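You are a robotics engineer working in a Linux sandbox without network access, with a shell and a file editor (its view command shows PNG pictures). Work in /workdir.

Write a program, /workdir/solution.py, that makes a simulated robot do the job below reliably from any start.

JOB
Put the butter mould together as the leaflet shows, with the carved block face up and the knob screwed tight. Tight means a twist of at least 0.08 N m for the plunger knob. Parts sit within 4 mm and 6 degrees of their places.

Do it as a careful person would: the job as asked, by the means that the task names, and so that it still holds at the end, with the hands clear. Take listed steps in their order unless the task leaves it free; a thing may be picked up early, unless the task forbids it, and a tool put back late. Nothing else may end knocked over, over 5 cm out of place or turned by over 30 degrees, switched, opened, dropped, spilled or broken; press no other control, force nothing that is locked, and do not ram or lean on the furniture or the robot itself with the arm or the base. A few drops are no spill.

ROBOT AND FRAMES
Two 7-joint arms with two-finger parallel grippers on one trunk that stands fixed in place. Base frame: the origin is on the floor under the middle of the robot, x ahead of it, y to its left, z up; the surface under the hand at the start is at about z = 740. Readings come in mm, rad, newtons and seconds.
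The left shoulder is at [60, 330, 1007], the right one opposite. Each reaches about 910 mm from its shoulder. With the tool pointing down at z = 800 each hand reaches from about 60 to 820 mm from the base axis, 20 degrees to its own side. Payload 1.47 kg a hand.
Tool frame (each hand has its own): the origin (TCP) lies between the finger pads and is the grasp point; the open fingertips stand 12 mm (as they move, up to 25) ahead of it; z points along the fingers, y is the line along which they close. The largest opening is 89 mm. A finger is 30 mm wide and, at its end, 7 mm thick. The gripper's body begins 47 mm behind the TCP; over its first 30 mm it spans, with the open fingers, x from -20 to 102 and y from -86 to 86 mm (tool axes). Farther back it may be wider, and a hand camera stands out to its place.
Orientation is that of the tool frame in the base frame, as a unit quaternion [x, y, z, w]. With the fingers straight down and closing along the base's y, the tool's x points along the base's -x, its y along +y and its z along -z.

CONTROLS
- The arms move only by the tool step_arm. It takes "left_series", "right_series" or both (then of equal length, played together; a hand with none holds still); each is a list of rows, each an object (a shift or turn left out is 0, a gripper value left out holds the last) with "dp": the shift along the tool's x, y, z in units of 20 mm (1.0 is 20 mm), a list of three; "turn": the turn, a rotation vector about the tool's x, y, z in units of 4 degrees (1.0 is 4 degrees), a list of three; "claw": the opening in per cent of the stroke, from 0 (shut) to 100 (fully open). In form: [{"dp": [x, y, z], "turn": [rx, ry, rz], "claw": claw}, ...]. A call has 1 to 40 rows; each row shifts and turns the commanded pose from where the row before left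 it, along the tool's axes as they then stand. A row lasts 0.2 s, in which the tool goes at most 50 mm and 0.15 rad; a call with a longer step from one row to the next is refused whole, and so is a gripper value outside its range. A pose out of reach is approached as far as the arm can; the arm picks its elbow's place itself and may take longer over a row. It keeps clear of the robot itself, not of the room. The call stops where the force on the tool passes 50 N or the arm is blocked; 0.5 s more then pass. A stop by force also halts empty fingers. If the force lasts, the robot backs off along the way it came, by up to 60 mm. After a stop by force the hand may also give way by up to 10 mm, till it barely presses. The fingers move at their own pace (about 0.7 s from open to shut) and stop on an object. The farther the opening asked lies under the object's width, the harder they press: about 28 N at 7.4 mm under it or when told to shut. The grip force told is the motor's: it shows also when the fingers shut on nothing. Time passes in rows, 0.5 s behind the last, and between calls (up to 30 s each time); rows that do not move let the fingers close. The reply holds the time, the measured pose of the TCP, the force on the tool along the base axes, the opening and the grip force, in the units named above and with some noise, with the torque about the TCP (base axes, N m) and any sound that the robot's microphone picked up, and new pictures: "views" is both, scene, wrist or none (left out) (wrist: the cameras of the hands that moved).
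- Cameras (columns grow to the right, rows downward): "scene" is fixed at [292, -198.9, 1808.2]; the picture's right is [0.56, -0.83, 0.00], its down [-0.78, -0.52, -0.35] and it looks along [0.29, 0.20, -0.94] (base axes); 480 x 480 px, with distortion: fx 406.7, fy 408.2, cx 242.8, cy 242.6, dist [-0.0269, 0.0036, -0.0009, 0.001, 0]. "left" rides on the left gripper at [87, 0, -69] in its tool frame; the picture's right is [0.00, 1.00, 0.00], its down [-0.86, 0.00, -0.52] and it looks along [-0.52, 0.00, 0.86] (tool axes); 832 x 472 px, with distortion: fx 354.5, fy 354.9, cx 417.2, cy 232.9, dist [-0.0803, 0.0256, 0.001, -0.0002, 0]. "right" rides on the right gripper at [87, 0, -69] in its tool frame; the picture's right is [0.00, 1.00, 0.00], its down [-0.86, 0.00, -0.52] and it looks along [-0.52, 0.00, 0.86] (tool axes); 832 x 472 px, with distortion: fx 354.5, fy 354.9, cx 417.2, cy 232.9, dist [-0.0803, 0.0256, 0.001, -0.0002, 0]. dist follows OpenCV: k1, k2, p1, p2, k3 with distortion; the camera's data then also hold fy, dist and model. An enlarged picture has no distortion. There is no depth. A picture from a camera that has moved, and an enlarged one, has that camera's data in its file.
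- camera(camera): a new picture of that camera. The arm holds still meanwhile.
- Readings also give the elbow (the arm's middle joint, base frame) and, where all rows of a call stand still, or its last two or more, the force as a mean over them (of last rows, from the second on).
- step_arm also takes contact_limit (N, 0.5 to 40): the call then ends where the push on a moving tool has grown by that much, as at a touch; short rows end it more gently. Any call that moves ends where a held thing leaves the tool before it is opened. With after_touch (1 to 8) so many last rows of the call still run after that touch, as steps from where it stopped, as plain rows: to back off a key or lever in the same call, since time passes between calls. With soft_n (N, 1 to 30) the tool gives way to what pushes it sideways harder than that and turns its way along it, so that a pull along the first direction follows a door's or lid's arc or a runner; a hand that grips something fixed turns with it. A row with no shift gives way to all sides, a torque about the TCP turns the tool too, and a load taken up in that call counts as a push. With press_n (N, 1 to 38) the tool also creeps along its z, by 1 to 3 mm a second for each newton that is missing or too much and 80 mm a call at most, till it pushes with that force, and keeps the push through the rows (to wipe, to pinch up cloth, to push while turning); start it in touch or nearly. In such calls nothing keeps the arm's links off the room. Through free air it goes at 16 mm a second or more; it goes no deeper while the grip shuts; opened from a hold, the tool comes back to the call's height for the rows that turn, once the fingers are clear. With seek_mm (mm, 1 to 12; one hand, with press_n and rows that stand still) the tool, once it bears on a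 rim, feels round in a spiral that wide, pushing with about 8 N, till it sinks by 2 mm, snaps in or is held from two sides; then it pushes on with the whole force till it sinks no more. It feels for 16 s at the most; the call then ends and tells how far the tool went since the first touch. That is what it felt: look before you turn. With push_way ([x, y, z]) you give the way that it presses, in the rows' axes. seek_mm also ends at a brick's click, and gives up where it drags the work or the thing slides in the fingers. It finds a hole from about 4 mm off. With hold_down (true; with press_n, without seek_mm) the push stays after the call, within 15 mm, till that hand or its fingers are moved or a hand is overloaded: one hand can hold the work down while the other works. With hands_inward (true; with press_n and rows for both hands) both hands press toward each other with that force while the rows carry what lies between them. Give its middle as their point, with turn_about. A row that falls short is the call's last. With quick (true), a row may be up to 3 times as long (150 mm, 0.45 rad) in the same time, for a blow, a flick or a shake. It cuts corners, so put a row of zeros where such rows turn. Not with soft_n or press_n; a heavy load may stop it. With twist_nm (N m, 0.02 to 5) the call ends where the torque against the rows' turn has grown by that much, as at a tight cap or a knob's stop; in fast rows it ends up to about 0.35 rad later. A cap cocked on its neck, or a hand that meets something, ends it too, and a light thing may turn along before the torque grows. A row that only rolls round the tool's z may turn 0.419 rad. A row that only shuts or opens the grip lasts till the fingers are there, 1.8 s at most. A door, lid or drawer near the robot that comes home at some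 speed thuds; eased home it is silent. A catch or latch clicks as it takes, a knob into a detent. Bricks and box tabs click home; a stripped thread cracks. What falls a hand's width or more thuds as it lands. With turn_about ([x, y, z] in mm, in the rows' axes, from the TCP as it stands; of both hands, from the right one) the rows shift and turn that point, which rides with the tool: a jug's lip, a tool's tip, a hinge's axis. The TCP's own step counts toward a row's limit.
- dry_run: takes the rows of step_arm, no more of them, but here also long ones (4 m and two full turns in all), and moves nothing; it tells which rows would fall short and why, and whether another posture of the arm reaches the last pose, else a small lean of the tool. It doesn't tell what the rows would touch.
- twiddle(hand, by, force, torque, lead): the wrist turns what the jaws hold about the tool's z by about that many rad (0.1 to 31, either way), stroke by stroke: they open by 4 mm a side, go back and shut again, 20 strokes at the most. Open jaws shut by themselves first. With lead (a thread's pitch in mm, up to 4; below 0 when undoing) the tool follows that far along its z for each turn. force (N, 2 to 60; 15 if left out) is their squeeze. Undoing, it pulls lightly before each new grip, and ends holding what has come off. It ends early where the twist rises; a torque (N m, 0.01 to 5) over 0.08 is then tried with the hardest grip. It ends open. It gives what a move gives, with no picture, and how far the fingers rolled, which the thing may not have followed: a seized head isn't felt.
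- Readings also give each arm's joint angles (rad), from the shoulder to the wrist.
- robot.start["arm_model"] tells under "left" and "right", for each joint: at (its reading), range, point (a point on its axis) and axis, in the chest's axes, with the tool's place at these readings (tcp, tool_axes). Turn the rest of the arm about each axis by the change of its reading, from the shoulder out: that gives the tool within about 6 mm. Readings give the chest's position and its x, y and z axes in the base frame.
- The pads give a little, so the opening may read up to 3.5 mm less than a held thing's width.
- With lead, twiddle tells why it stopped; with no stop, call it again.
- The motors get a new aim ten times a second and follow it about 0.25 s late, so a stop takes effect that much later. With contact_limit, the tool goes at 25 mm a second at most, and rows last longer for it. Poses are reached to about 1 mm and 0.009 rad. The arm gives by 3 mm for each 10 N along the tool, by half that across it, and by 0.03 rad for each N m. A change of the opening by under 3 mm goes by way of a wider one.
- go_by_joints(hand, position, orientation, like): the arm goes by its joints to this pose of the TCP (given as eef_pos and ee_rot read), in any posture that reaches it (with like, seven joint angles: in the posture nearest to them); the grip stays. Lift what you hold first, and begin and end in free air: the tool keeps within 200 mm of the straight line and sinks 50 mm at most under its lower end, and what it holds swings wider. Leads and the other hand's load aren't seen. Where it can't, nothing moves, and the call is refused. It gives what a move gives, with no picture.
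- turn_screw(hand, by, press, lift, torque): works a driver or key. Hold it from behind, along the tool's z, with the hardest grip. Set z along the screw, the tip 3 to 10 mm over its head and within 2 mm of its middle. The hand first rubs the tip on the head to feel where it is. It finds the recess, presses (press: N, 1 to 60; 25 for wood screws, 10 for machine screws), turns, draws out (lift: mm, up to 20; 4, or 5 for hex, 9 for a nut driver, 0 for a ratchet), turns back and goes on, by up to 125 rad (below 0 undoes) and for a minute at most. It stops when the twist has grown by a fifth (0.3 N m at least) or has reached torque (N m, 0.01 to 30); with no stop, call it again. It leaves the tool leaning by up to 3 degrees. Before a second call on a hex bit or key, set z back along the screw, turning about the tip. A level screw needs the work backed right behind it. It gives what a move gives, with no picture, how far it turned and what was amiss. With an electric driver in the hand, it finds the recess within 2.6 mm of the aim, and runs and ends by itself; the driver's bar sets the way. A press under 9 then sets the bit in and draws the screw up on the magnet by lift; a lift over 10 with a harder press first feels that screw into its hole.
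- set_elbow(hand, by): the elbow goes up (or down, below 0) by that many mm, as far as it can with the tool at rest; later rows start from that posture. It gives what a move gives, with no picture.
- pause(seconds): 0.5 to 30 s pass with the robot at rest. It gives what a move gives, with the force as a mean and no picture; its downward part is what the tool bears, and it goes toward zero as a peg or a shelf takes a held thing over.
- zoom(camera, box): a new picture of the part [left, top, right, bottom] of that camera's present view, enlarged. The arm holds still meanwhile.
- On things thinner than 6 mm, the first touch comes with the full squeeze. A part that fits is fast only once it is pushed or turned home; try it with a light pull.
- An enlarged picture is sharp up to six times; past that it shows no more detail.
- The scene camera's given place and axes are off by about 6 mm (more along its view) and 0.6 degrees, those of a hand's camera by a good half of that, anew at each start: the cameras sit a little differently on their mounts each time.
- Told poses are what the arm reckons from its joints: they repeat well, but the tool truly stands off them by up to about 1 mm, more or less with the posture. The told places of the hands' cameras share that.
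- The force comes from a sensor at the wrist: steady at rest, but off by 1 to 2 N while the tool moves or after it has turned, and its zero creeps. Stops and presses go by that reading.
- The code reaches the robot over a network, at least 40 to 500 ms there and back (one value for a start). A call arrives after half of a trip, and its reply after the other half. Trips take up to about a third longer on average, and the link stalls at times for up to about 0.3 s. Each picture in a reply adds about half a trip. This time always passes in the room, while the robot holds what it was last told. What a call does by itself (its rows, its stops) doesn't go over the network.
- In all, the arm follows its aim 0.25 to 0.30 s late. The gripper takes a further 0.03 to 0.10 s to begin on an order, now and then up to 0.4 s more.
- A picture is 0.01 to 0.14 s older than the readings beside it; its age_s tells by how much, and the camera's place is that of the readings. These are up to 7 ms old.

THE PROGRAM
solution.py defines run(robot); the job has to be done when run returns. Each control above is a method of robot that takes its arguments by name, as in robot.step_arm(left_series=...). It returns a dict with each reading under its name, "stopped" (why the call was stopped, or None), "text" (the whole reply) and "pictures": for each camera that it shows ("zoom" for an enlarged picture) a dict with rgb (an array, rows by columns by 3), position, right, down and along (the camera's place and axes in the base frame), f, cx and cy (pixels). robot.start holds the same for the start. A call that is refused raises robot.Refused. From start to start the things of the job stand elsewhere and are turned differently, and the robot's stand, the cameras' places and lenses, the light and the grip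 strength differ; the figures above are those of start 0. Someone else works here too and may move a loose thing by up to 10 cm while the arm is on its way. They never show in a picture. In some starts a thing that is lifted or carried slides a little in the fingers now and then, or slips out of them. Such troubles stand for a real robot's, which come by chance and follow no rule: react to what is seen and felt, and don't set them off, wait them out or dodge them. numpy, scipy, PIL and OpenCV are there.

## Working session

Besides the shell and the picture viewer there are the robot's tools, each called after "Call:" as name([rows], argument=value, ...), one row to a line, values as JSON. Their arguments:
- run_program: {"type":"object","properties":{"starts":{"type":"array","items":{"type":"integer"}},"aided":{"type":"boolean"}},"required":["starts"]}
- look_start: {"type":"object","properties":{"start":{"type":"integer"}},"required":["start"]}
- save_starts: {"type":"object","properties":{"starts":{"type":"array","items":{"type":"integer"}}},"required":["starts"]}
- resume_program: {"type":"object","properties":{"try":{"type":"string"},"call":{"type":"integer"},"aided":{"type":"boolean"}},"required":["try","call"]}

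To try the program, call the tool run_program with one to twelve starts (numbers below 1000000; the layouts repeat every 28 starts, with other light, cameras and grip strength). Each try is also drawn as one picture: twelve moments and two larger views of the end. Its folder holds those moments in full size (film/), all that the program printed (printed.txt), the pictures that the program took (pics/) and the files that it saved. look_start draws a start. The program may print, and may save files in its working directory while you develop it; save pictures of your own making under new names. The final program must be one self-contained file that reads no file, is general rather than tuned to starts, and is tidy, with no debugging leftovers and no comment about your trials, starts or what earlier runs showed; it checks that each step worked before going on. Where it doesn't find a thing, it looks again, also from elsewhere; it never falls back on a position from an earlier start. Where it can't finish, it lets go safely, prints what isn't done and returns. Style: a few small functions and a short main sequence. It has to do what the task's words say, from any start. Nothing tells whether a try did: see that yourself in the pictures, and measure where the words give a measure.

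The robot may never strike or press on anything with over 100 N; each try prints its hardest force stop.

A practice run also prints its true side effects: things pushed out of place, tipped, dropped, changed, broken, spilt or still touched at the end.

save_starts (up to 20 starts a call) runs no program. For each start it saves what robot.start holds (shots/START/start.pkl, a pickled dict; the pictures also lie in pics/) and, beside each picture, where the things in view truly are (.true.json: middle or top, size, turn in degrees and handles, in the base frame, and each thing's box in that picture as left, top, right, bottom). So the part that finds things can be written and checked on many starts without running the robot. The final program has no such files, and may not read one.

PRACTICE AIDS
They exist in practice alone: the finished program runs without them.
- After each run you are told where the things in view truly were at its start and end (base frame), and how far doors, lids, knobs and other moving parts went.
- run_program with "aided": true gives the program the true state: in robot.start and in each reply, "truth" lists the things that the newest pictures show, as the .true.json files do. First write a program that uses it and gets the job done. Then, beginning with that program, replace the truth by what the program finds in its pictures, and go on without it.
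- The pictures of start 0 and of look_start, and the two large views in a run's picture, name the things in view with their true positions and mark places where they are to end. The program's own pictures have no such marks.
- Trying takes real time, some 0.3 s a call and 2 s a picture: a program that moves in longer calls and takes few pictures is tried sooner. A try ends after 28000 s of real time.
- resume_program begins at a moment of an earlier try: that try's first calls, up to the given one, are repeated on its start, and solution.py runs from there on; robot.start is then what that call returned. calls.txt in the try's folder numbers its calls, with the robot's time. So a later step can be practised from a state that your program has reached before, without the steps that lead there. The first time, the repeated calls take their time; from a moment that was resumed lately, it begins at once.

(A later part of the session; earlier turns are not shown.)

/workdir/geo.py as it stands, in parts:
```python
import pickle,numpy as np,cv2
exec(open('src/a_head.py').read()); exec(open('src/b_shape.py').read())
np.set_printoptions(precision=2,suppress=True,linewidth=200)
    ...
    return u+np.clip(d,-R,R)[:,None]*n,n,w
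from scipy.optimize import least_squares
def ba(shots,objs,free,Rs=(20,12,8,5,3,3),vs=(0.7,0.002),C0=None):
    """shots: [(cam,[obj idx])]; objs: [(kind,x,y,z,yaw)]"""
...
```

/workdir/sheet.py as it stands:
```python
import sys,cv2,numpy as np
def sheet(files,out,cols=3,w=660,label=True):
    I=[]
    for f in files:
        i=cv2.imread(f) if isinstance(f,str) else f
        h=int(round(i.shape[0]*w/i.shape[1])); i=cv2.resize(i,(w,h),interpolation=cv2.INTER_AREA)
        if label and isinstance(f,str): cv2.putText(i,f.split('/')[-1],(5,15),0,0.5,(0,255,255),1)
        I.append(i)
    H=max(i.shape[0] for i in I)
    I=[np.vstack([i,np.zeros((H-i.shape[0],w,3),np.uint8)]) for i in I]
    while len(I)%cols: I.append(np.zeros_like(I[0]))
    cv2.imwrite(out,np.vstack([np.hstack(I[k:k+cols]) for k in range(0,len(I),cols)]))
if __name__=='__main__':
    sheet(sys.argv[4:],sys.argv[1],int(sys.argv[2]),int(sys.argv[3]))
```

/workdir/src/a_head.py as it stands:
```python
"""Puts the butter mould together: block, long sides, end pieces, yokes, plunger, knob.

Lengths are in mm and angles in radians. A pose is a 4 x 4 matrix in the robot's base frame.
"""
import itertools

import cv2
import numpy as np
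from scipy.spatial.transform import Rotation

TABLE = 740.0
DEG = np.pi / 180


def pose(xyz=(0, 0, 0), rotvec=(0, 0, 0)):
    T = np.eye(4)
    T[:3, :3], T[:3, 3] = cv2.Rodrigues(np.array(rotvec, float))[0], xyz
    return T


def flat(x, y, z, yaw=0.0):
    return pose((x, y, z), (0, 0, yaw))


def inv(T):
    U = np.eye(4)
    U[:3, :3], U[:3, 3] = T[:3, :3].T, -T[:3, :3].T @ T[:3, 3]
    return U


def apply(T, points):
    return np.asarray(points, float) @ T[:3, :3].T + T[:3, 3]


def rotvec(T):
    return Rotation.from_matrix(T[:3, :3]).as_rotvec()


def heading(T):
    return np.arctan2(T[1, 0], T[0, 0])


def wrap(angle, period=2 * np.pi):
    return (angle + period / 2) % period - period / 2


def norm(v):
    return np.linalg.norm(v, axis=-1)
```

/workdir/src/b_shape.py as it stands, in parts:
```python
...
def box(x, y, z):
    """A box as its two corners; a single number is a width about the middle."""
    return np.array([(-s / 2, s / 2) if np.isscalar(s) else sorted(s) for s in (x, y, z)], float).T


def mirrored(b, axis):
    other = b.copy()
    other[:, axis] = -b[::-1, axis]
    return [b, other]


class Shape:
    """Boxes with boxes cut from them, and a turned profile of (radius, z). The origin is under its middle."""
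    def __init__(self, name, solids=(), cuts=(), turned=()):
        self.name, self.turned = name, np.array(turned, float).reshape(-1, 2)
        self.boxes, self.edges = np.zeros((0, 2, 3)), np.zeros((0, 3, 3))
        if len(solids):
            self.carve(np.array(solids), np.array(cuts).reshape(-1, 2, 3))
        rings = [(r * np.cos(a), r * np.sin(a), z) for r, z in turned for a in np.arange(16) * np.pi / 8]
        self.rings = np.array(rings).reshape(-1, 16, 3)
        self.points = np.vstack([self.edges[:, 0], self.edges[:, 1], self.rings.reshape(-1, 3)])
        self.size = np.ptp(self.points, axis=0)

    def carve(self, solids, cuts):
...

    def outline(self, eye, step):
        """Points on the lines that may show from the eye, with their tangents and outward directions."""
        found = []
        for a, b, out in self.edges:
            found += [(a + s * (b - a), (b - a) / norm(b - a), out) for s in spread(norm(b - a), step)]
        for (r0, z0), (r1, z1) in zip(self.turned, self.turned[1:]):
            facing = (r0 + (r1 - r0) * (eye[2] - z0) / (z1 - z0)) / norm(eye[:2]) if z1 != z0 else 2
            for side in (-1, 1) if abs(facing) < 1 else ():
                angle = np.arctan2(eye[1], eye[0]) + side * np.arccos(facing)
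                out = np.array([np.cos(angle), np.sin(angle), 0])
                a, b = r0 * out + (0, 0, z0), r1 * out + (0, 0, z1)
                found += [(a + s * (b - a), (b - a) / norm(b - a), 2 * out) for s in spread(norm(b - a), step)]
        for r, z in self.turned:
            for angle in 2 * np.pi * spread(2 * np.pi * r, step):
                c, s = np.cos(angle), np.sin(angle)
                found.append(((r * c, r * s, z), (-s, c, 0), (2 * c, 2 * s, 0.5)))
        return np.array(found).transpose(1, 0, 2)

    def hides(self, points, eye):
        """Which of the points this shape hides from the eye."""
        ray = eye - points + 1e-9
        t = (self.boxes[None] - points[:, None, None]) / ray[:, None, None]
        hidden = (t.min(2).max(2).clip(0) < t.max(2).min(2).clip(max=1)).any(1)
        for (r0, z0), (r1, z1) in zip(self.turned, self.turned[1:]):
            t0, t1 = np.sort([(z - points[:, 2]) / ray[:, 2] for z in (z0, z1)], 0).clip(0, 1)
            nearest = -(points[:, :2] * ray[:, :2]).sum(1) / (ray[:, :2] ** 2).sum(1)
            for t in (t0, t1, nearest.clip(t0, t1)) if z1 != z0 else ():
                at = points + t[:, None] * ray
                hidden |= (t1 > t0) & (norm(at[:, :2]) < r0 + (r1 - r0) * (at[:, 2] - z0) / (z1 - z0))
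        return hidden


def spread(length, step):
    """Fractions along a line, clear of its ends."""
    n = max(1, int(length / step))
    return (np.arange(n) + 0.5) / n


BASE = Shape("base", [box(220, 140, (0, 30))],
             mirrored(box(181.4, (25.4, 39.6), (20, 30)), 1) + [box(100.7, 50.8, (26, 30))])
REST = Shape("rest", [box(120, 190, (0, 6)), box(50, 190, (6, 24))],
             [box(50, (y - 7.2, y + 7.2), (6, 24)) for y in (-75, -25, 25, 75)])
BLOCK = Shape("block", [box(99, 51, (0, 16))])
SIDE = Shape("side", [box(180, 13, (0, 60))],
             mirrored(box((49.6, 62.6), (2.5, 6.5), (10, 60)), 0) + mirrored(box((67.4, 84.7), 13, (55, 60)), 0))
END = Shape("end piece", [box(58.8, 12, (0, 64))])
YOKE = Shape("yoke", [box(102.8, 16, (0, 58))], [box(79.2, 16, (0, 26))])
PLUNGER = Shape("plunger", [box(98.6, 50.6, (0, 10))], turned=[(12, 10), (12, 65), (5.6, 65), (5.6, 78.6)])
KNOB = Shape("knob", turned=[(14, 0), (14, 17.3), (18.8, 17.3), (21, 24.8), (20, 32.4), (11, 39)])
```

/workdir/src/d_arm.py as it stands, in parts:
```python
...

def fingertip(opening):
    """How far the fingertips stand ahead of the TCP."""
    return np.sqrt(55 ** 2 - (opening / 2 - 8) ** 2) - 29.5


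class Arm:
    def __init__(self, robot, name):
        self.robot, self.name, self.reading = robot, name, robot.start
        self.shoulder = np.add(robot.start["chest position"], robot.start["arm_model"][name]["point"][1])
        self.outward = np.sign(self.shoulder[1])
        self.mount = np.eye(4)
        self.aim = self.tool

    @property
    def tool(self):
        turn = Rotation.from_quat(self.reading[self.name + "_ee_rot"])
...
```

View /workdir/v/a.png

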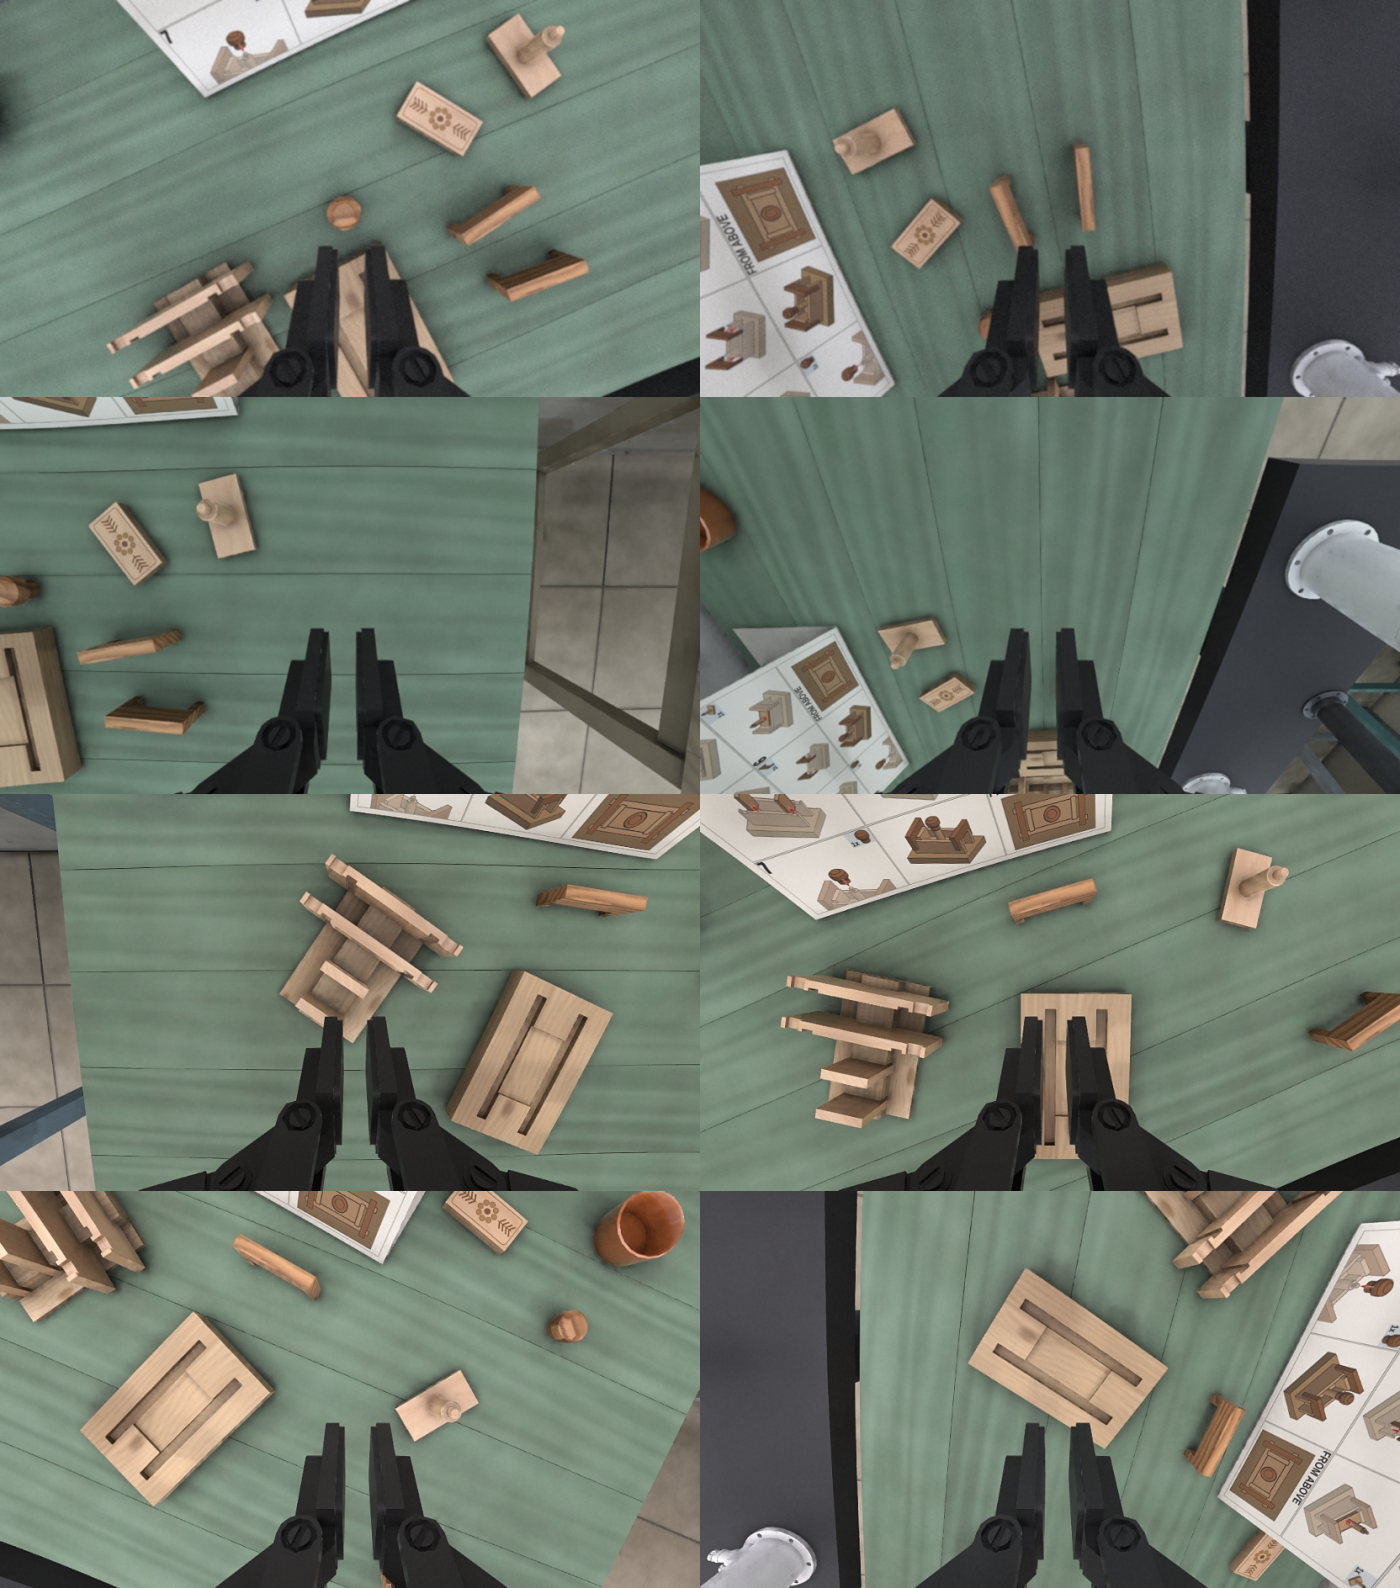

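```bash
cd /workdir; python3 - <<'EOF'
s=open('src/b_shape.py').read()
a=s.index('    def outline('); b=s.index('    def hides(')
s=s[:a]+'''    def outline(self, eye, step):
        """Points on the lines that may show from the eye, with their tangents and outward directions."""
        lines, found = list(self.edges), []
        for (r0, z0), (r1, z1) in zip(self.turned, self.turned[1:]):
            facing = (r0 + (r1 - r0) * (eye[2] - z0) / (z1 - z0)) / norm(eye[:2]) if z1 != z0 else 2
            for side in (-1, 1) if abs(facing) < 1 else ():
                angle = np.arctan2(eye[1], eye[0]) + side * np.arccos(facing)
                out = np.array([np.cos(angle), np.sin(angle), 0])
                lines.append((r0 * out + (0, 0, z0), r1 * out + (0, 0, z1), 2 * out))
        for a, b, out in lines:
            s = spread(norm(b - a), step)
            found.append(np.broadcast_arrays(a + s * (b - a), (b - a) / norm(b - a), out))
        for r, z in self.turned:
            angle = 2 * np.pi * spread(2 * np.pi * r, step)
            out = np.cos(angle) * (1, 0, 0) + np.sin(angle) * (0, 1, 0)
            found.append((r * out + (0, 0, z), np.cross((0, 0, 1), out), 2 * out + (0, 0, 0.5)))
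        return np.concatenate(found, 1)

'''+s[b:]
s=s.replace("return (np.arange(n) + 0.5) / n","return (np.arange(n)[:, None] + 0.5) / n")
s=s.replace('''        ray = eye - points + 1e-9
        t = (self.boxes[None] - points[:, None, None]) / ray[:, None, None]
        hidden = (t.min(2).max(2).clip(0) < t.max(2).min(2).clip(max=1)).any(1)
''','''        ray = eye - points + 1e-9
        hidden = crosses(self.bounds[None], points, ray)
        hidden[hidden] = crosses(self.boxes, points[hidden], ray[hidden])
''')
s=s.replace('''        self.size = np.ptp(self.points, axis=0)
''','''        self.bounds = np.array([self.points.min(0), self.points.max(0)])
        self.size = self.bounds[1] - self.bounds[0]
''')
s=s.replace('''def spread(''','''def crosses(boxes, points, rays):
    a, b = ((boxes[:, k] - points[:, None]) / rays[:, None] for k in (0, 1))
    return (np.minimum(a, b).max(2).clip(0) < np.maximum(a, b).min(2).clip(max=1)).any(1)


def spread(''')
s+='''def fingertip(opening):
    """How far the fingertips stand ahead of the TCP."""
    return np.sqrt(55 ** 2 - (opening / 2 - 8) ** 2) - 29.5


@functools.lru_cache
def fingers(opening):
    """The fingers and the gripper's body in the tool frame, a little too large."""
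    tip, y = fingertip(opening), opening / 2
    return Shape("fingers", mirrored(box(35, (y - 1, y + 9), (tip - 43, tip + 1.5)), 1)
                 + mirrored(box(22, (y, y + 15), (tip - 43, tip - 8)), 1)
                 + mirrored(box(35, (min(y, 12) - 1, y + 22), (-47, tip - 38)), 1) + [box(46, 172, (-77, -38))])


'''
open('src/b_shape.py','w').write(s)
s=open('src/d_arm.py').read()
a=s.index('def fingertip('); b=s.index('class Arm')
open('src/d_arm.py','w').write(s[:a]+s[b:])
s=open('src/a_head.py').read()
s=s.replace('import itertools','import functools\nimport itertools').replace('from scipy.spatial','from scipy.optimize import least_squares\nfrom scipy.spatial')
open('src/a_head.py','w').write(s)
EOF
cat > src/c_see.py <<'EOF'
# ---------------------------------------------------------------- seeing

WOOD, OTHER, GREEN, DARK = range(4)
CELL = 2.5
GRID = np.stack(np.meshgrid(np.arange(150, 1050, CELL), np.arange(-750, 750, CELL), indexing="ij"), -1)


class View:
    """A picture from a hand's camera, with its pixels sorted into wood, table and the like."""

    def __init__(self, arm, picture):
        self.arm, self.lens, self.tool = arm, picture, arm.tool
        axes = Rotation.from_matrix(np.c_[picture["right"], picture["down"], picture["along"]])
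        self.told = pose(picture["position"], axes.as_rotvec())
        self.fingers = fingers(round(arm.opening)), self.tool
        rgb = picture["rgb"].astype(np.float32)
        self.tone = cv2.GaussianBlur(np.sqrt(rgb), (0, 0), 0.7)
        smooth = cv2.GaussianBlur(rgb, (0, 0), 0.8) + 4
        red = np.log(smooth[..., 0] / smooth[..., 1])
        green = red < min(np.percentile(red, 3) + 0.08, -0.09)
        red -= np.median(red[green]) if green.any() else -0.19
        self.kind = np.select([red > 0.225, red < 0.07, smooth[..., 1] < 0.45 * np.percentile(smooth[..., 1], 70)],
                              [WOOD, GREEN, DARK], OTHER).astype(np.uint8)

    @property
    def camera(self):
        return self.told @ self.arm.mount

    def project(self, points, camera=None):
        p = apply(inv(self.camera if camera is None else camera), points)
        x, y = ((p[..., k] / p[..., 2].clip(1)).clip(-2, 2) for k in (0, 1))
        k1, k2, p1, p2, _ = self.lens["dist"]
        r2 = x * x + y * y
        gain = 1 + k1 * r2 + k2 * r2 * r2
        return np.stack([self.lens["f"] * (x * gain + 2 * p1 * x * y + p2 * (r2 + 2 * x * x)) + self.lens["cx"],
                         self.lens["fy"] * (y * gain + 2 * p2 * x * y + p1 * (r2 + 2 * y * y)) + self.lens["cy"]], -1)

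    def kind_at(self, points):
        at = np.atleast_2d(self.project(points).astype(np.float32).T)
        return cv2.remap(self.kind, np.atleast_2d(at[0]), np.atleast_2d(at[1]), cv2.INTER_NEAREST,
                         borderValue=DARK).T.reshape(points.shape[:-1])

    def visible(self, items, others):
        """The outline points of the items, a list of (shape, pose), that nothing known hides."""
        eye, found = self.camera[:3, 3], []
        for shape, T in items:
            step = np.clip(norm(eye - T[:3, 3]) / 70, 1.5, 5)
            points, tangents, outward = shape.outline(apply(inv(T), eye), step)
            found.append((apply(T, points), tangents @ T[:3, :3].T, outward @ T[:3, :3].T))
        found = np.concatenate(found, 1)
        at = self.project(found[0])
        found = found[:, ((at > 5) & (at < np.array(self.kind.shape[::-1]) - 6)).all(1)]
        for shape, T in [*items, *others, self.fingers]:
            found = found[:, ~shape.hides(apply(inv(T), found[0] + 0.1 * found[2]), apply(inv(T), eye))]
        return found

    def edges(self, points, tangents, reach):
        """Across each point: the line's normal, and strength and exact offset of the edges within reach pixels."""
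        at = self.project(points)
        along = self.project(points + 0.1 * tangents) - at
        along /= norm(along)[:, None] + 1e-12
        normal, offsets = along[:, ::-1] * (-1, 1), np.arange(-reach - 2, reach + 3)
        probe = (at[:, None, None] + offsets[:, None, None] * normal[:, None, None]
                 + np.linspace(-2, 2, 3)[:, None] * along[:, None, None]).reshape(len(at), -1, 2).astype(np.float32)
        tone = cv2.remap(self.tone, probe[..., 0], probe[..., 1], cv2.INTER_CUBIC, borderMode=cv2.BORDER_REPLICATE)
        tone = tone.reshape(len(at), -1, 3, 3).mean(2)
        slope = norm(tone[:, 2:] - tone[:, :-2]) / 2
        a, b, c = slope[:, :-2], slope[:, 1:-1], slope[:, 2:]
        strength = ((b >= a) & (b > c)) * (b - 0.08).clip(0) / (b + 0.15)
        return normal, strength, offsets[2:-2] + (0.5 * (a - c) / np.minimum(a - 2 * b + c, -1e-6)).clip(-0.5, 0.5)


def placed(T, items):
    return [(shape, T @ place) for shape, place in items]


def gather(views, items, T, others, slack, sigmas):
    """Edge profiles round the items at T, and how each point shifts across its line as T changes by its slack."""
    rows = []
    for view in views:
        points, tangents, _ = view.visible(placed(T, items), others)
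        if len(points) > 5:
            shifts = [view.project(apply(T @ pose(*(1e-3 * d).reshape(2, 3)) @ inv(T), points)) for d in np.diag(slack)]
            rows.append((view, points, tangents, (np.stack(shifts, 1) - view.project(points)[:, None]) * 1e3))
    if not rows:
        return None
    reach = int(min(3 + sigmas * np.percentile(np.concatenate([norm(norm(r[3])) for r in rows]), 80), 70))
    found = []
    for view, points, tangents, shifts in rows:
        normal, strength, offset = view.edges(points, tangents, reach)
        found.append((np.einsum("nkd,nd->nk", shifts, normal), strength, offset))
    return [np.concatenate(f) for f in zip(*found)]


def nearest_edges(strength, offset, guess, width):
    """For each point the edge that best suits the guessed offset: its offset and its weight."""
    weight = strength / (1 + ((offset - guess[:, None]) / width) ** 2) ** 2
    best = np.arange(len(guess)), weight.argmax(1)
    return offset[best], weight[best]


def settle(shift, strength, offset, change, prior, widths):
    """Robust least squares for the change of pose, in units of its slack; also how well the edges then agree."""
    for width in widths:
        seen, weight = nearest_edges(strength, offset, shift @ change, width)
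        change = np.linalg.solve(shift.T @ (shift * weight[:, None]) + np.eye(6), shift.T @ (weight * seen) - prior)
    return change, nearest_edges(strength, offset, shift @ change, 1.2)[1].mean()


def search(shift, strength, offset):
    """The change of pose, within about two slacks, that lays the outline on the most edges."""
    every = slice(None, None, 1 + len(shift) // 400)
    shift, strength, offset = shift[every], strength[every], offset[every]
    reach = strength.shape[1] // 2
    near = cv2.GaussianBlur(cv2.dilate(strength.astype(np.float32), np.ones((1, 3))), (15, 1), 0.6 + reach / 25)
    tries = np.random.default_rng(0).normal(size=(4000, 6)) * np.linspace(0, 1.3, 4000)[:, None] ** 0.4
    at = (tries @ shift.T + reach + 0.5).astype(int).clip(0, 2 * reach)
    best = np.argsort(-near[np.arange(len(shift)), at].mean(1))[:16]
    return max((settle(shift, strength, offset, c, 0, (4, 2.5, 1.5, 1.2)) for c in tries[best]), key=lambda s: s[1])[0]


def fit(views, items, T, others=(), slack=(3, 3, 0.5, 0, 0, 2.5 * DEG)):
    """Lays rigidly joined items on the pictures' edges near pose T. Returns the pose and the share that agrees."""
    slack, total = np.array(slack, float), np.zeros(6)
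    for sigmas in (2, 0, 0):
        seen = gather(views, items, T, others, slack, sigmas)
        if seen is None:
            return T, 0.0
        change = search(*seen) if sigmas else settle(*seen, np.zeros(6), total, (1.5, 1, 0.8))[0]
        T, total = T @ pose(*(change * slack).reshape(2, 3)), total + change
    return T, agreement(views, placed(T, items), others)


def agreement(views, items, others=()):
    """The share of the items' outline that lies on edges, less the share under which the table shows."""
    marks = []
    for view in views:
        points, tangents, outward = view.visible(items, others)
        if len(points) > 5:
            _, strength, offset = view.edges(points, tangents, 3)
            weight = nearest_edges(strength, offset, np.zeros(len(points)), 1.8)[1]
            marks.append((weight / 0.3).clip(0, 1) - (view.kind_at(points - 2 * outward) == GREEN))
    marks = np.concatenate(marks + [np.zeros(8)])
    return float(marks.mean())


def calibrate(arm, views, groups):
    """Finds how the arm's camera truly sits on its mount, from things, as (items, pose), seen from several sides."""
    seen = []
    for view, (n, (items, T)) in itertools.product([v for v in views if v.arm is arm], enumerate(groups)):
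        others = [item for m, (i, U) in enumerate(groups) if m != n for item in placed(U, i)]
        loose = 5 if len(groups) == 1 else 1.5
        U, share = fit([view], items, T, others, (loose, loose, loose * 0.7, 0.3 * DEG, 0.3 * DEG, loose * 0.3 * DEG))
        points, tangents, _ = view.visible(placed(U, items), others)
        if share > 0.55 and len(points) > 40:
            normal, strength, offset = view.edges(points, tangents, 3)
            off, weight = nearest_edges(strength, offset, np.zeros(len(points)), 1)
            seen.append((view, n, apply(T @ inv(U), points), view.project(points) + off[:, None] * normal,
                         normal * np.sqrt(weight)[:, None]))
    slack = np.r_[[3] * 3, [0.35 * DEG] * 3, [5, 5, 3 * DEG] * len(groups)]

    def misfit(x):
        change = (x * slack).reshape(-1, 3)
        moves = [T @ flat(dx, dy, 0, turn) @ inv(T) for (_, T), (dx, dy, turn) in zip(groups, change[2:])]
        return np.concatenate([x] + [
            0.4 * ((view.project(apply(moves[n], points), view.told @ pose(*change[:2])) - at) * normal).sum(1)
            for view, n, points, at, normal in seen])

    arm.mount = pose(*(least_squares(misfit, np.zeros(len(slack)), loss="soft_l1").x * slack)[:6].reshape(2, 3))


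def level(views, height):
    """For each cell of the grid at this height over the table, how many views show each kind."""
    points = np.dstack([GRID, np.full(GRID.shape[:2], TABLE + height)]).astype(np.float32)
    kinds = np.array([view.kind_at(points) for view in views])
    return [(kinds == kind).sum(0) for kind in (WOOD, OTHER, GREEN)]


def wood_map(views):
    """The cells over which there may be wood, by all the views."""
    return np.any([(wood > other) & (green == 0) for wood, other, green in (level(views, h) for h in (7, 28, 45))], 0)


def footprint(items, corner=GRID[0, 0], size=GRID.shape[:2]):
    """The height of the items over each cell, 0 where there is none."""
    heights = np.zeros(size, np.float32)
    for points in sorted((apply(T, shape.points) for shape, T in items), key=lambda p: p[:, 2].max()):
        hull = cv2.convexHull(np.round(16 * (points[:, :2] - corner)[:, ::-1] / CELL).astype(np.int32))
        cv2.fillConvexPoly(heights, hull, float(points[:, 2].max() - TABLE), shift=4)
    return heights


def grown(cells, margin):
    size = 2 * int(round(margin / CELL)) + 1
    return cv2.dilate(cells.astype(np.float32), cv2.getStructuringElement(cv2.MORPH_ELLIPSE, (size, size)))


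def guesses(wood, items, lie, turn, count=4):
    """Poses at which the items, lying as told, best fill a patch of wood with no wood round it."""
    radius = max(norm(apply(lie @ T, shape.points)[:, :2]).max() for shape, T in items) + 16
    half, scores = int(radius / CELL), []
    yaws = np.arange(0, turn, min(7 / radius, 12 * DEG)) if turn else [0]
    for yaw in yaws:
        inside = footprint(placed(flat(0, 0, TABLE, yaw) @ lie, items), -half * CELL, (2 * half + 1,) * 2) > 0
        ring = grown(inside, 12) - grown(inside, 3)
        scores.append(cv2.filter2D(wood, -1, np.float32(inside / inside.sum() - ring / ring.sum())))
    best, found = np.max(scores, 0), []
    while len(found) < count and best.max() > 0.45:
        i, j = np.unravel_index(best.argmax(), best.shape)
        found.append(flat(*GRID[i, j], TABLE, yaws[np.argmax([s[i, j] for s in scores])]))
        best[norm(GRID - GRID[i, j]) < 0.6 * radius] = 0
    return found


def detect(views, wood, items, others, lie=np.eye(4), turn=np.pi):
    """The pose on the table at which the items best agree with the views, and the share that agrees."""
    free = np.float32(wood & (grown(footprint(others), 3) == 0))
    lying = placed(lie, items)
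    fits = [fit(views, lying, T, others, (4, 4, 0.3, 0, 0, 4 * DEG * bool(turn))) for T in guesses(free, items, lie, turn)]
    T, share = max(fits, key=lambda f: f[1], default=(np.eye(4), 0))
    return T @ lie, share


EOF
cat > dev.py <<'EOF'
import pickle,glob,time,json,sys
for f in ['a_head','b_shape','c_see']: exec(compile(open(f'src/{f}.py').read(),f,'exec'))
from sheet import sheet
np.set_printoptions(precision=2,suppress=True,linewidth=200)
class FA:
    def __init__(s,n): s.name=n; s.mount=np.eye(4)
def mkview(arm,r):
    n=arm.name; arm.tool=pose(r[n+'_eef_pos'],Rotation.from_quat(r[n+'_ee_rot']).as_rotvec()); arm.opening=r[n+'_grip_width']
    return View(arm,r['pictures'][n])
def draw(view,items,others=(),scale=2):
    im=cv2.resize(view.lens['rgb'][:,:,::-1],None,fx=scale,fy=scale,interpolation=cv2.INTER_CUBIC)
    P=view.visible(items,others)[0]
    for u,v in (view.project(P)+0.5)*scale-0.5: cv2.circle(im,(int(round(u)),int(round(v))),1,(0,0,255),-1)
    return im
EOF
cat > t1.py <<'EOF'
exec(open('dev.py').read())
I=np.eye(4)
RACK=[(REST,I),(END,flat(0,-75,6)),(END,flat(0,-25,6)),(SIDE,flat(0,25,6,np.pi)),(SIDE,flat(0,75,6,np.pi))]
for f in sorted(glob.glob('runs/01[01]_start*'))[int(sys.argv[1]):int(sys.argv[2])]:
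    t0=time.time()
    S=pickle.load(open(f+'/survey.pkl','rb')); arms={n:FA(n) for n in ('left','right')}
    truth={}
    for n,r in S:
        for t in r['truth']: truth[(t['name'],tuple(t['centre']))]=t
    V=[mkview(arms[n],r) for n,r in S]
    T,sh=detect(V,wood_map(V),[(BASE,I)],[]); s0=sh
    for a in arms.values(): calibrate(a,V,[([(BASE,I)],T)])
    m1=[np.r_[a.mount[:3,3],rotvec(a.mount)/DEG] for a in arms.values()]
    wood=wood_map(V); G=[]; out=[]
    for items,turn in [([(BASE,I)],np.pi),(RACK,2*np.pi),([(PLUNGER,I)],np.pi),([(BLOCK,I)],np.pi),([(YOKE,I)],np.pi),([(YOKE,I)],np.pi),([(KNOB,I)],0)]:
        T,sh=detect(V,wood,items,[i for g,U in G for i in placed(U,g)],turn=turn); G.append((items,T))
        t=min([t for t in truth.values() if items[0][0].name in t['name']],key=lambda t:norm(np.array(t['centre'][:2])-T[:2,3]))
        out.append(f"{items[0][0].name} {sh:.2f} {norm(T[:2,3]-t['centre'][:2]):.1f} {wrap(heading(T)-t['yaw']*DEG,turn or 1e-9)/DEG:.1f}")
    for a in arms.values(): calibrate(a,V,G)
    print(f[5:],f'{time.time()-t0:.0f}s {s0:.2f}',' | '.join(out))
    for m,a in zip(m1,arms.values()): print('    ',m,np.r_[a.mount[:3,3],rotvec(a.mount)/DEG])
EOF
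export OMP_NUM_THREADS=1; python3 t1.py 0 5 > /tmp/o1 2>&1 & python3 t1.py 5 10; wait; cat /tmp/o1
```

```text
011_start22 16s 0.72 base 0.98 0.3 -0.1 | rest 0.96 0.4 -0.2 | plunger 0.92 1.7 -0.2 | block 0.94 0.9 -0.3 | yoke 0.90 1.2 1.9 | yoke 0.86 0.7 0.2 | knob 0.87 1.0 -0.0
     [ 4.83  3.11  3.03  0.12 -0.06  0.01] [ 4.87  3.32  3.39  0.14 -0.02  0.05]
     [ 4.75 -2.79 -5.39 -0.07 -0.1   0.12] [ 5.22 -2.52 -5.32 -0.06 -0.17  0.13]
011_start23 17s 0.75 base 0.93 1.3 0.4 | rest 0.83 1.0 -0.2 | plunger 0.80 3.8 -0.2 | block 0.92 0.2 -0.3 | yoke 0.83 2.4 -0.5 | yoke 0.83 3.2 -0.3 | knob 0.81 2.4 -0.0
     [-2.36 -1.77 -0.61 -0.14  0.39 -0.15] [-2.27 -0.5   0.38 -0.    0.37 -0.18]
     [-1.13 -1.96 -6.55  0.01 -0.05  0.12] [-0.82 -2.12 -5.72  0.02 -0.06  0.26]
011_start24 18s 0.78 base 0.94 1.8 -0.7 | rest 0.94 1.6 0.1 | plunger 0.80 1.3 -0.8 | block 0.87 1.6 -0.2 | yoke 0.93 1.2 -0.4 | yoke 0.92 2.7 -0.5 | knob 0.85 1.2 0.0
     [ 0.5  -1.17  1.22  0.07 -0.08 -0.17] [ 3.23 -3.39  2.95 -0.18 -0.4  -0.05]
     [ 3.16 -1.67  1.47  0.12 -0.05 -0.15] [ 4.3  -3.04  3.47  0.06 -0.25 -0.49]
011_start26 17s 0.77 base 0.95 1.2 -0.5 | rest 0.93 1.1 0.0 | plunger 0.88 1.2 0.3 | block 0.85 1.1 -0.5 | yoke 0.94 0.4 0.2 | yoke 0.94 0.8 -0.0 | knob 0.83 0.9 -0.0
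     [ 1.8   2.52 -0.55 -0.05  0.12 -0.11] [ 2.04  0.92  0.01 -0.22  0.17  0.  ]
     [-1.04  2.63  2.97 -0.17 -0.22  0.05] [-0.43  4.79  3.05  0.08 -0.33  0.08]
011_start8 19s 0.66 base 0.96 1.7 -0.2 | rest 0.90 2.2 0.2 | plunger 0.81 5.4 -0.0 | block 0.90 2.2 -0.1 | yoke 0.95 1.2 -0.1 | yoke 0.94 2.1 0.8 | knob 0.83 2.2 0.0
     [ 4.2  -1.3   6.97  0.02 -0.2  -0.13] [ 3.7  -0.27  7.55  0.12 -0.15 -0.14]
     [ 0.49 -1.01 -4.1   0.18 -0.11  0.22] [ 0.57 -2.08 -4.01  0.1  -0.15  0.18]
010_start4 17s 0.65 base 0.86 1.8 0.6 | rest 0.86 2.3 0.5 | plunger 0.80 0.9 -0.9 | block 0.91 0.5 0.6 | yoke 0.93 0.5 0.0 | yoke 0.93 1.3 0.3 | knob 0.83 1.1 -0.0
     [-0.56 -2.82  8.26  0.25  0.21  0.13] [-0.06 -4.89  9.   -0.02  0.15  0.2 ]
     [ 3.99 -1.86 -0.   -0.35  0.   -0.16] [ 4.09 -2.08 -0.4  -0.35  0.03 -0.11]
011_start0 19s 0.68 base 0.97 1.4 -0.2 | rest 0.94 0.7 -0.2 | plunger 0.91 1.0 -0.0 | block 0.93 0.5 -0.5 | yoke 0.95 0.9 0.1 | yoke 0.93 0.2 -0.1 | knob 0.86 0.9 0.0
     [-1.19 -0.18  4.2   0.07  0.13  0.05] [-1.59  0.2   4.44  0.1   0.14 -0.02]
     [ 0.15  2.25 -4.77 -0.05  0.   -0.22] [-0.41  2.05 -5.24 -0.07  0.07 -0.24]
011_start11 19s 0.54 base 0.97 1.1 0.2 | rest 0.95 1.0 0.2 | plunger 0.87 1.6 -0.0 | block 0.88 0.7 0.3 | yoke 0.95 0.6 -0.1 | yoke 0.93 0.3 0.3 | knob 0.84 0.4 0.0
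     [-0.37 -4.52 -0.63  0.14  0.11 -0.01] [-0.25 -2.88 -0.13  0.33  0.09 -0.05]
     [-2.03  1.53  1.46 -0.23 -0.51 -0.14] [-0.81  1.73  2.27 -0.19 -0.65 -0.15]
011_start18 20s 0.88 base 0.96 0.6 0.1 | rest 0.90 2.0 0.2 | plunger 0.88 2.1 0.3 | block 0.87 1.2 -0.3 | yoke 0.96 2.1 -0.2 | yoke 0.96 2.7 -0.3 | knob 0.85 1.8 -0.0
     [-1.02  1.7  -1.54  0.04  0.07  0.22] [-0.85  1.81 -1.14 -0.01  0.09  0.22]
     [-0.94 -0.18  2.3  -0.16 -0.12  0.06] [-1.35 -2.18  2.05 -0.37 -0.11 -0.04]
011_start19 19s 0.71 base 0.97 1.3 0.1 | rest 0.94 1.8 -0.2 | plunger 0.91 2.4 0.3 | block 0.94 1.6 -0.1 | yoke 0.95 1.2 0.1 | yoke 0.96 0.7 -0.4 | knob 0.79 1.2 -0.0
     [ 1.86 -0.45  0.7  -0.36 -0.16  0.18] [ 2.68 -0.72  0.87 -0.37 -0.24  0.19]
     [ 3.9   0.74  5.08 -0.16  0.41  0.09] [ 4.02  1.24  6.07 -0.07  0.38  0.04]
```

```bash
cd /workdir; ls; wc -l src/*; cat src/a_head.py src/b_shape.py
```

```text
base.py
dev.py
dims0.py
geo.py
geo1.py
kin.py
lab.py
main.py
pics
runs
sheet.py
shots
solution.py
src
start0
t1.py
v
   52 src/a_head.py
  119 src/b_shape.py
  223 src/c_see.py
  113 src/d_arm.py
  507 total
"""Puts the butter mould together: block, long sides, end pieces, yokes, plunger, knob.

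Lengths are in mm and angles in radians. A pose is a 4 x 4 matrix in the robot's base frame.
"""
import functools
import itertools

import cv2
import numpy as np
from scipy.optimize import least_squares
from scipy.spatial.transform import Rotation

TABLE = 740.0
DEG = np.pi / 180


def pose(xyz=(0, 0, 0), rotvec=(0, 0, 0)):
    T = np.eye(4)
    T[:3, :3], T[:3, 3] = cv2.Rodrigues(np.array(rotvec, float))[0], xyz
    return T


def flat(x, y, z, yaw=0.0):
    return pose((x, y, z), (0, 0, yaw))


def inv(T):
    U = np.eye(4)
    U[:3, :3], U[:3, 3] = T[:3, :3].T, -T[:3, :3].T @ T[:3, 3]
    return U


def apply(T, points):
    return np.asarray(points, float) @ T[:3, :3].T + T[:3, 3]


def rotvec(T):
    return Rotation.from_matrix(T[:3, :3]).as_rotvec()


def heading(T):
    return np.arctan2(T[1, 0], T[0, 0])


def wrap(angle, period=2 * np.pi):
    return (angle + period / 2) % period - period / 2


def norm(v):
    return np.linalg.norm(v, axis=-1)


# ---------------------------------------------------------------- shapes

def box(x, y, z):
    """A box as its two corners; a single number is a width about the middle."""
    return np.array([(-s / 2, s / 2) if np.isscalar(s) else sorted(s) for s in (x, y, z)], float).T


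def mirrored(b, axis):
    other = b.copy()
    other[:, axis] = -b[::-1, axis]
    return [b, other]


class Shape:
    """Boxes with boxes cut from them, and a turned profile of (radius, z). The origin is under its middle."""

    def __init__(self, name, solids=(), cuts=(), turned=()):
        self.name, self.turned = name, np.array(turned, float).reshape(-1, 2)
        self.boxes, self.edges = np.zeros((0, 2, 3)), np.zeros((0, 3, 3))
        if len(solids):
            self.carve(np.array(solids), np.array(cuts).reshape(-1, 2, 3))
        rings = [(r * np.cos(a), r * np.sin(a), z) for r, z in turned for a in np.arange(16) * np.pi / 8]
        self.rings = np.array(rings).reshape(-1, 16, 3)
        self.points = np.vstack([self.edges[:, 0], self.edges[:, 1], self.rings.reshape(-1, 3)])
        self.bounds = np.array([self.points.min(0), self.points.max(0)])
        self.size = self.bounds[1] - self.bounds[0]

    def carve(self, solids, cuts):
        """Splits the shape into cells, and keeps the full cells and the creases between them."""
        lines = [np.unique(np.vstack([solids, cuts])[..., k].clip(solids[..., k].min(), solids[..., k].max()))
                 for k in range(3)]
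        low, high = (np.stack(np.meshgrid(*[g[s] for g in lines], indexing="ij"), -1)
                     for s in (slice(-1), slice(1, None)))
        middle = (low + high)[..., None, :] / 2
        full, cut = (((middle > b[:, 0]) & (middle < b[:, 1])).all(-1).any(-1) for b in (solids, cuts))
        full &= ~cut
        self.boxes = np.stack([low[full], high[full]], 1)
        edges = []
        for order in ([0, 1, 2], [1, 2, 0], [2, 0, 1]):
            cells, (a, b, c) = np.pad(full.transpose(order), 1).astype(int), (lines[k] for k in order)
            for j, k in np.ndindex(len(b), len(c)):
                around = cells[:, j:j + 2, k:k + 2]
                crease = np.flatnonzero(np.diff(around.sum((1, 2)) % 2))
                for first, last in crease.reshape(-1, 2):
                    four = around[first + 1]
                    out = 0, four[0].sum() - four[1].sum(), four[:, 0].sum() - four[:, 1].sum()
                    edges.append(np.array([(a[first], b[j], c[k]), (a[last], b[j], c[k]), out])[:, np.argsort(order)])
        self.edges = np.array(edges)

    def outline(self, eye, step):
        """Points on the lines that may show from the eye, with their tangents and outward directions."""
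        lines, found = list(self.edges), []
        for (r0, z0), (r1, z1) in zip(self.turned, self.turned[1:]):
            facing = (r0 + (r1 - r0) * (eye[2] - z0) / (z1 - z0)) / norm(eye[:2]) if z1 != z0 else 2
            for side in (-1, 1) if abs(facing) < 1 else ():
                angle = np.arctan2(eye[1], eye[0]) + side * np.arccos(facing)
                out = np.array([np.cos(angle), np.sin(angle), 0])
                lines.append((r0 * out + (0, 0, z0), r1 * out + (0, 0, z1), 2 * out))
        for a, b, out in lines:
            s = spread(norm(b - a), step)
            found.append(np.broadcast_arrays(a + s * (b - a), (b - a) / norm(b - a), out))
        for r, z in self.turned:
            angle = 2 * np.pi * spread(2 * np.pi * r, step)
            out = np.cos(angle) * (1, 0, 0) + np.sin(angle) * (0, 1, 0)
            found.append((r * out + (0, 0, z), np.cross((0, 0, 1), out), 2 * out + (0, 0, 0.5)))
        return np.concatenate(found, 1)

    def hides(self, points, eye):
        """Which of the points this shape hides from the eye."""
        ray = eye - points + 1e-9
        hidden = crosses(self.bounds[None], points, ray)
        hidden[hidden] = crosses(self.boxes, points[hidden], ray[hidden])
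        for (r0, z0), (r1, z1) in zip(self.turned, self.turned[1:]):
            t0, t1 = np.sort([(z - points[:, 2]) / ray[:, 2] for z in (z0, z1)], 0).clip(0, 1)
            nearest = -(points[:, :2] * ray[:, :2]).sum(1) / (ray[:, :2] ** 2).sum(1)
            for t in (t0, t1, nearest.clip(t0, t1)) if z1 != z0 else ():
                at = points + t[:, None] * ray
                hidden |= (t1 > t0) & (norm(at[:, :2]) < r0 + (r1 - r0) * (at[:, 2] - z0) / (z1 - z0))
        return hidden


def crosses(boxes, points, rays):
    a, b = ((boxes[:, k] - points[:, None]) / rays[:, None] for k in (0, 1))
    return (np.minimum(a, b).max(2).clip(0) < np.maximum(a, b).min(2).clip(max=1)).any(1)


def spread(length, step):
    """Fractions along a line, clear of its ends."""
    n = max(1, int(length / step))
    return (np.arange(n)[:, None] + 0.5) / n


BASE = Shape("base", [box(220, 140, (0, 30))],
             mirrored(box(181.4, (25.4, 39.6), (20, 30)), 1) + [box(100.7, 50.8, (26, 30))])
REST = Shape("rest", [box(120, 190, (0, 6)), box(50, 190, (6, 24))],
             [box(50, (y - 7.2, y + 7.2), (6, 24)) for y in (-75, -25, 25, 75)])
BLOCK = Shape("block", [box(99, 51, (0, 16))])
SIDE = Shape("side", [box(180, 13, (0, 60))],
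             mirrored(box((49.6, 62.6), (2.5, 6.5), (10, 60)), 0) + mirrored(box((67.4, 84.7), 13, (55, 60)), 0))
END = Shape("end piece", [box(58.8, 12, (0, 64))])
YOKE = Shape("yoke", [box(102.8, 16, (0, 58))], [box(79.2, 16, (0, 26))])
PLUNGER = Shape("plunger", [box(98.6, 50.6, (0, 10))], turned=[(12, 10), (12, 65), (5.6, 65), (5.6, 78.6)])
KNOB = Shape("knob", turned=[(14, 0), (14, 17.3), (18.8, 17.3), (21, 24.8), (20, 32.4), (11, 39)])


def fingertip(opening):
    """How far the fingertips stand ahead of the TCP."""
    return np.sqrt(55 ** 2 - (opening / 2 - 8) ** 2) - 29.5


@functools.lru_cache
def fingers(opening):
    """The fingers and the gripper's body in the tool frame, a little too large."""
    tip, y = fingertip(opening), opening / 2
    return Shape("fingers", mirrored(box(35, (y - 1, y + 9), (tip - 43, tip + 1.5)), 1)
                 + mirrored(box(22, (y, y + 15), (tip - 43, tip - 8)), 1)
                 + mirrored(box(35, (min(y, 12) - 1, y + 22), (-47, tip - 38)), 1) + [box(46, 172, (-77, -38))])
```

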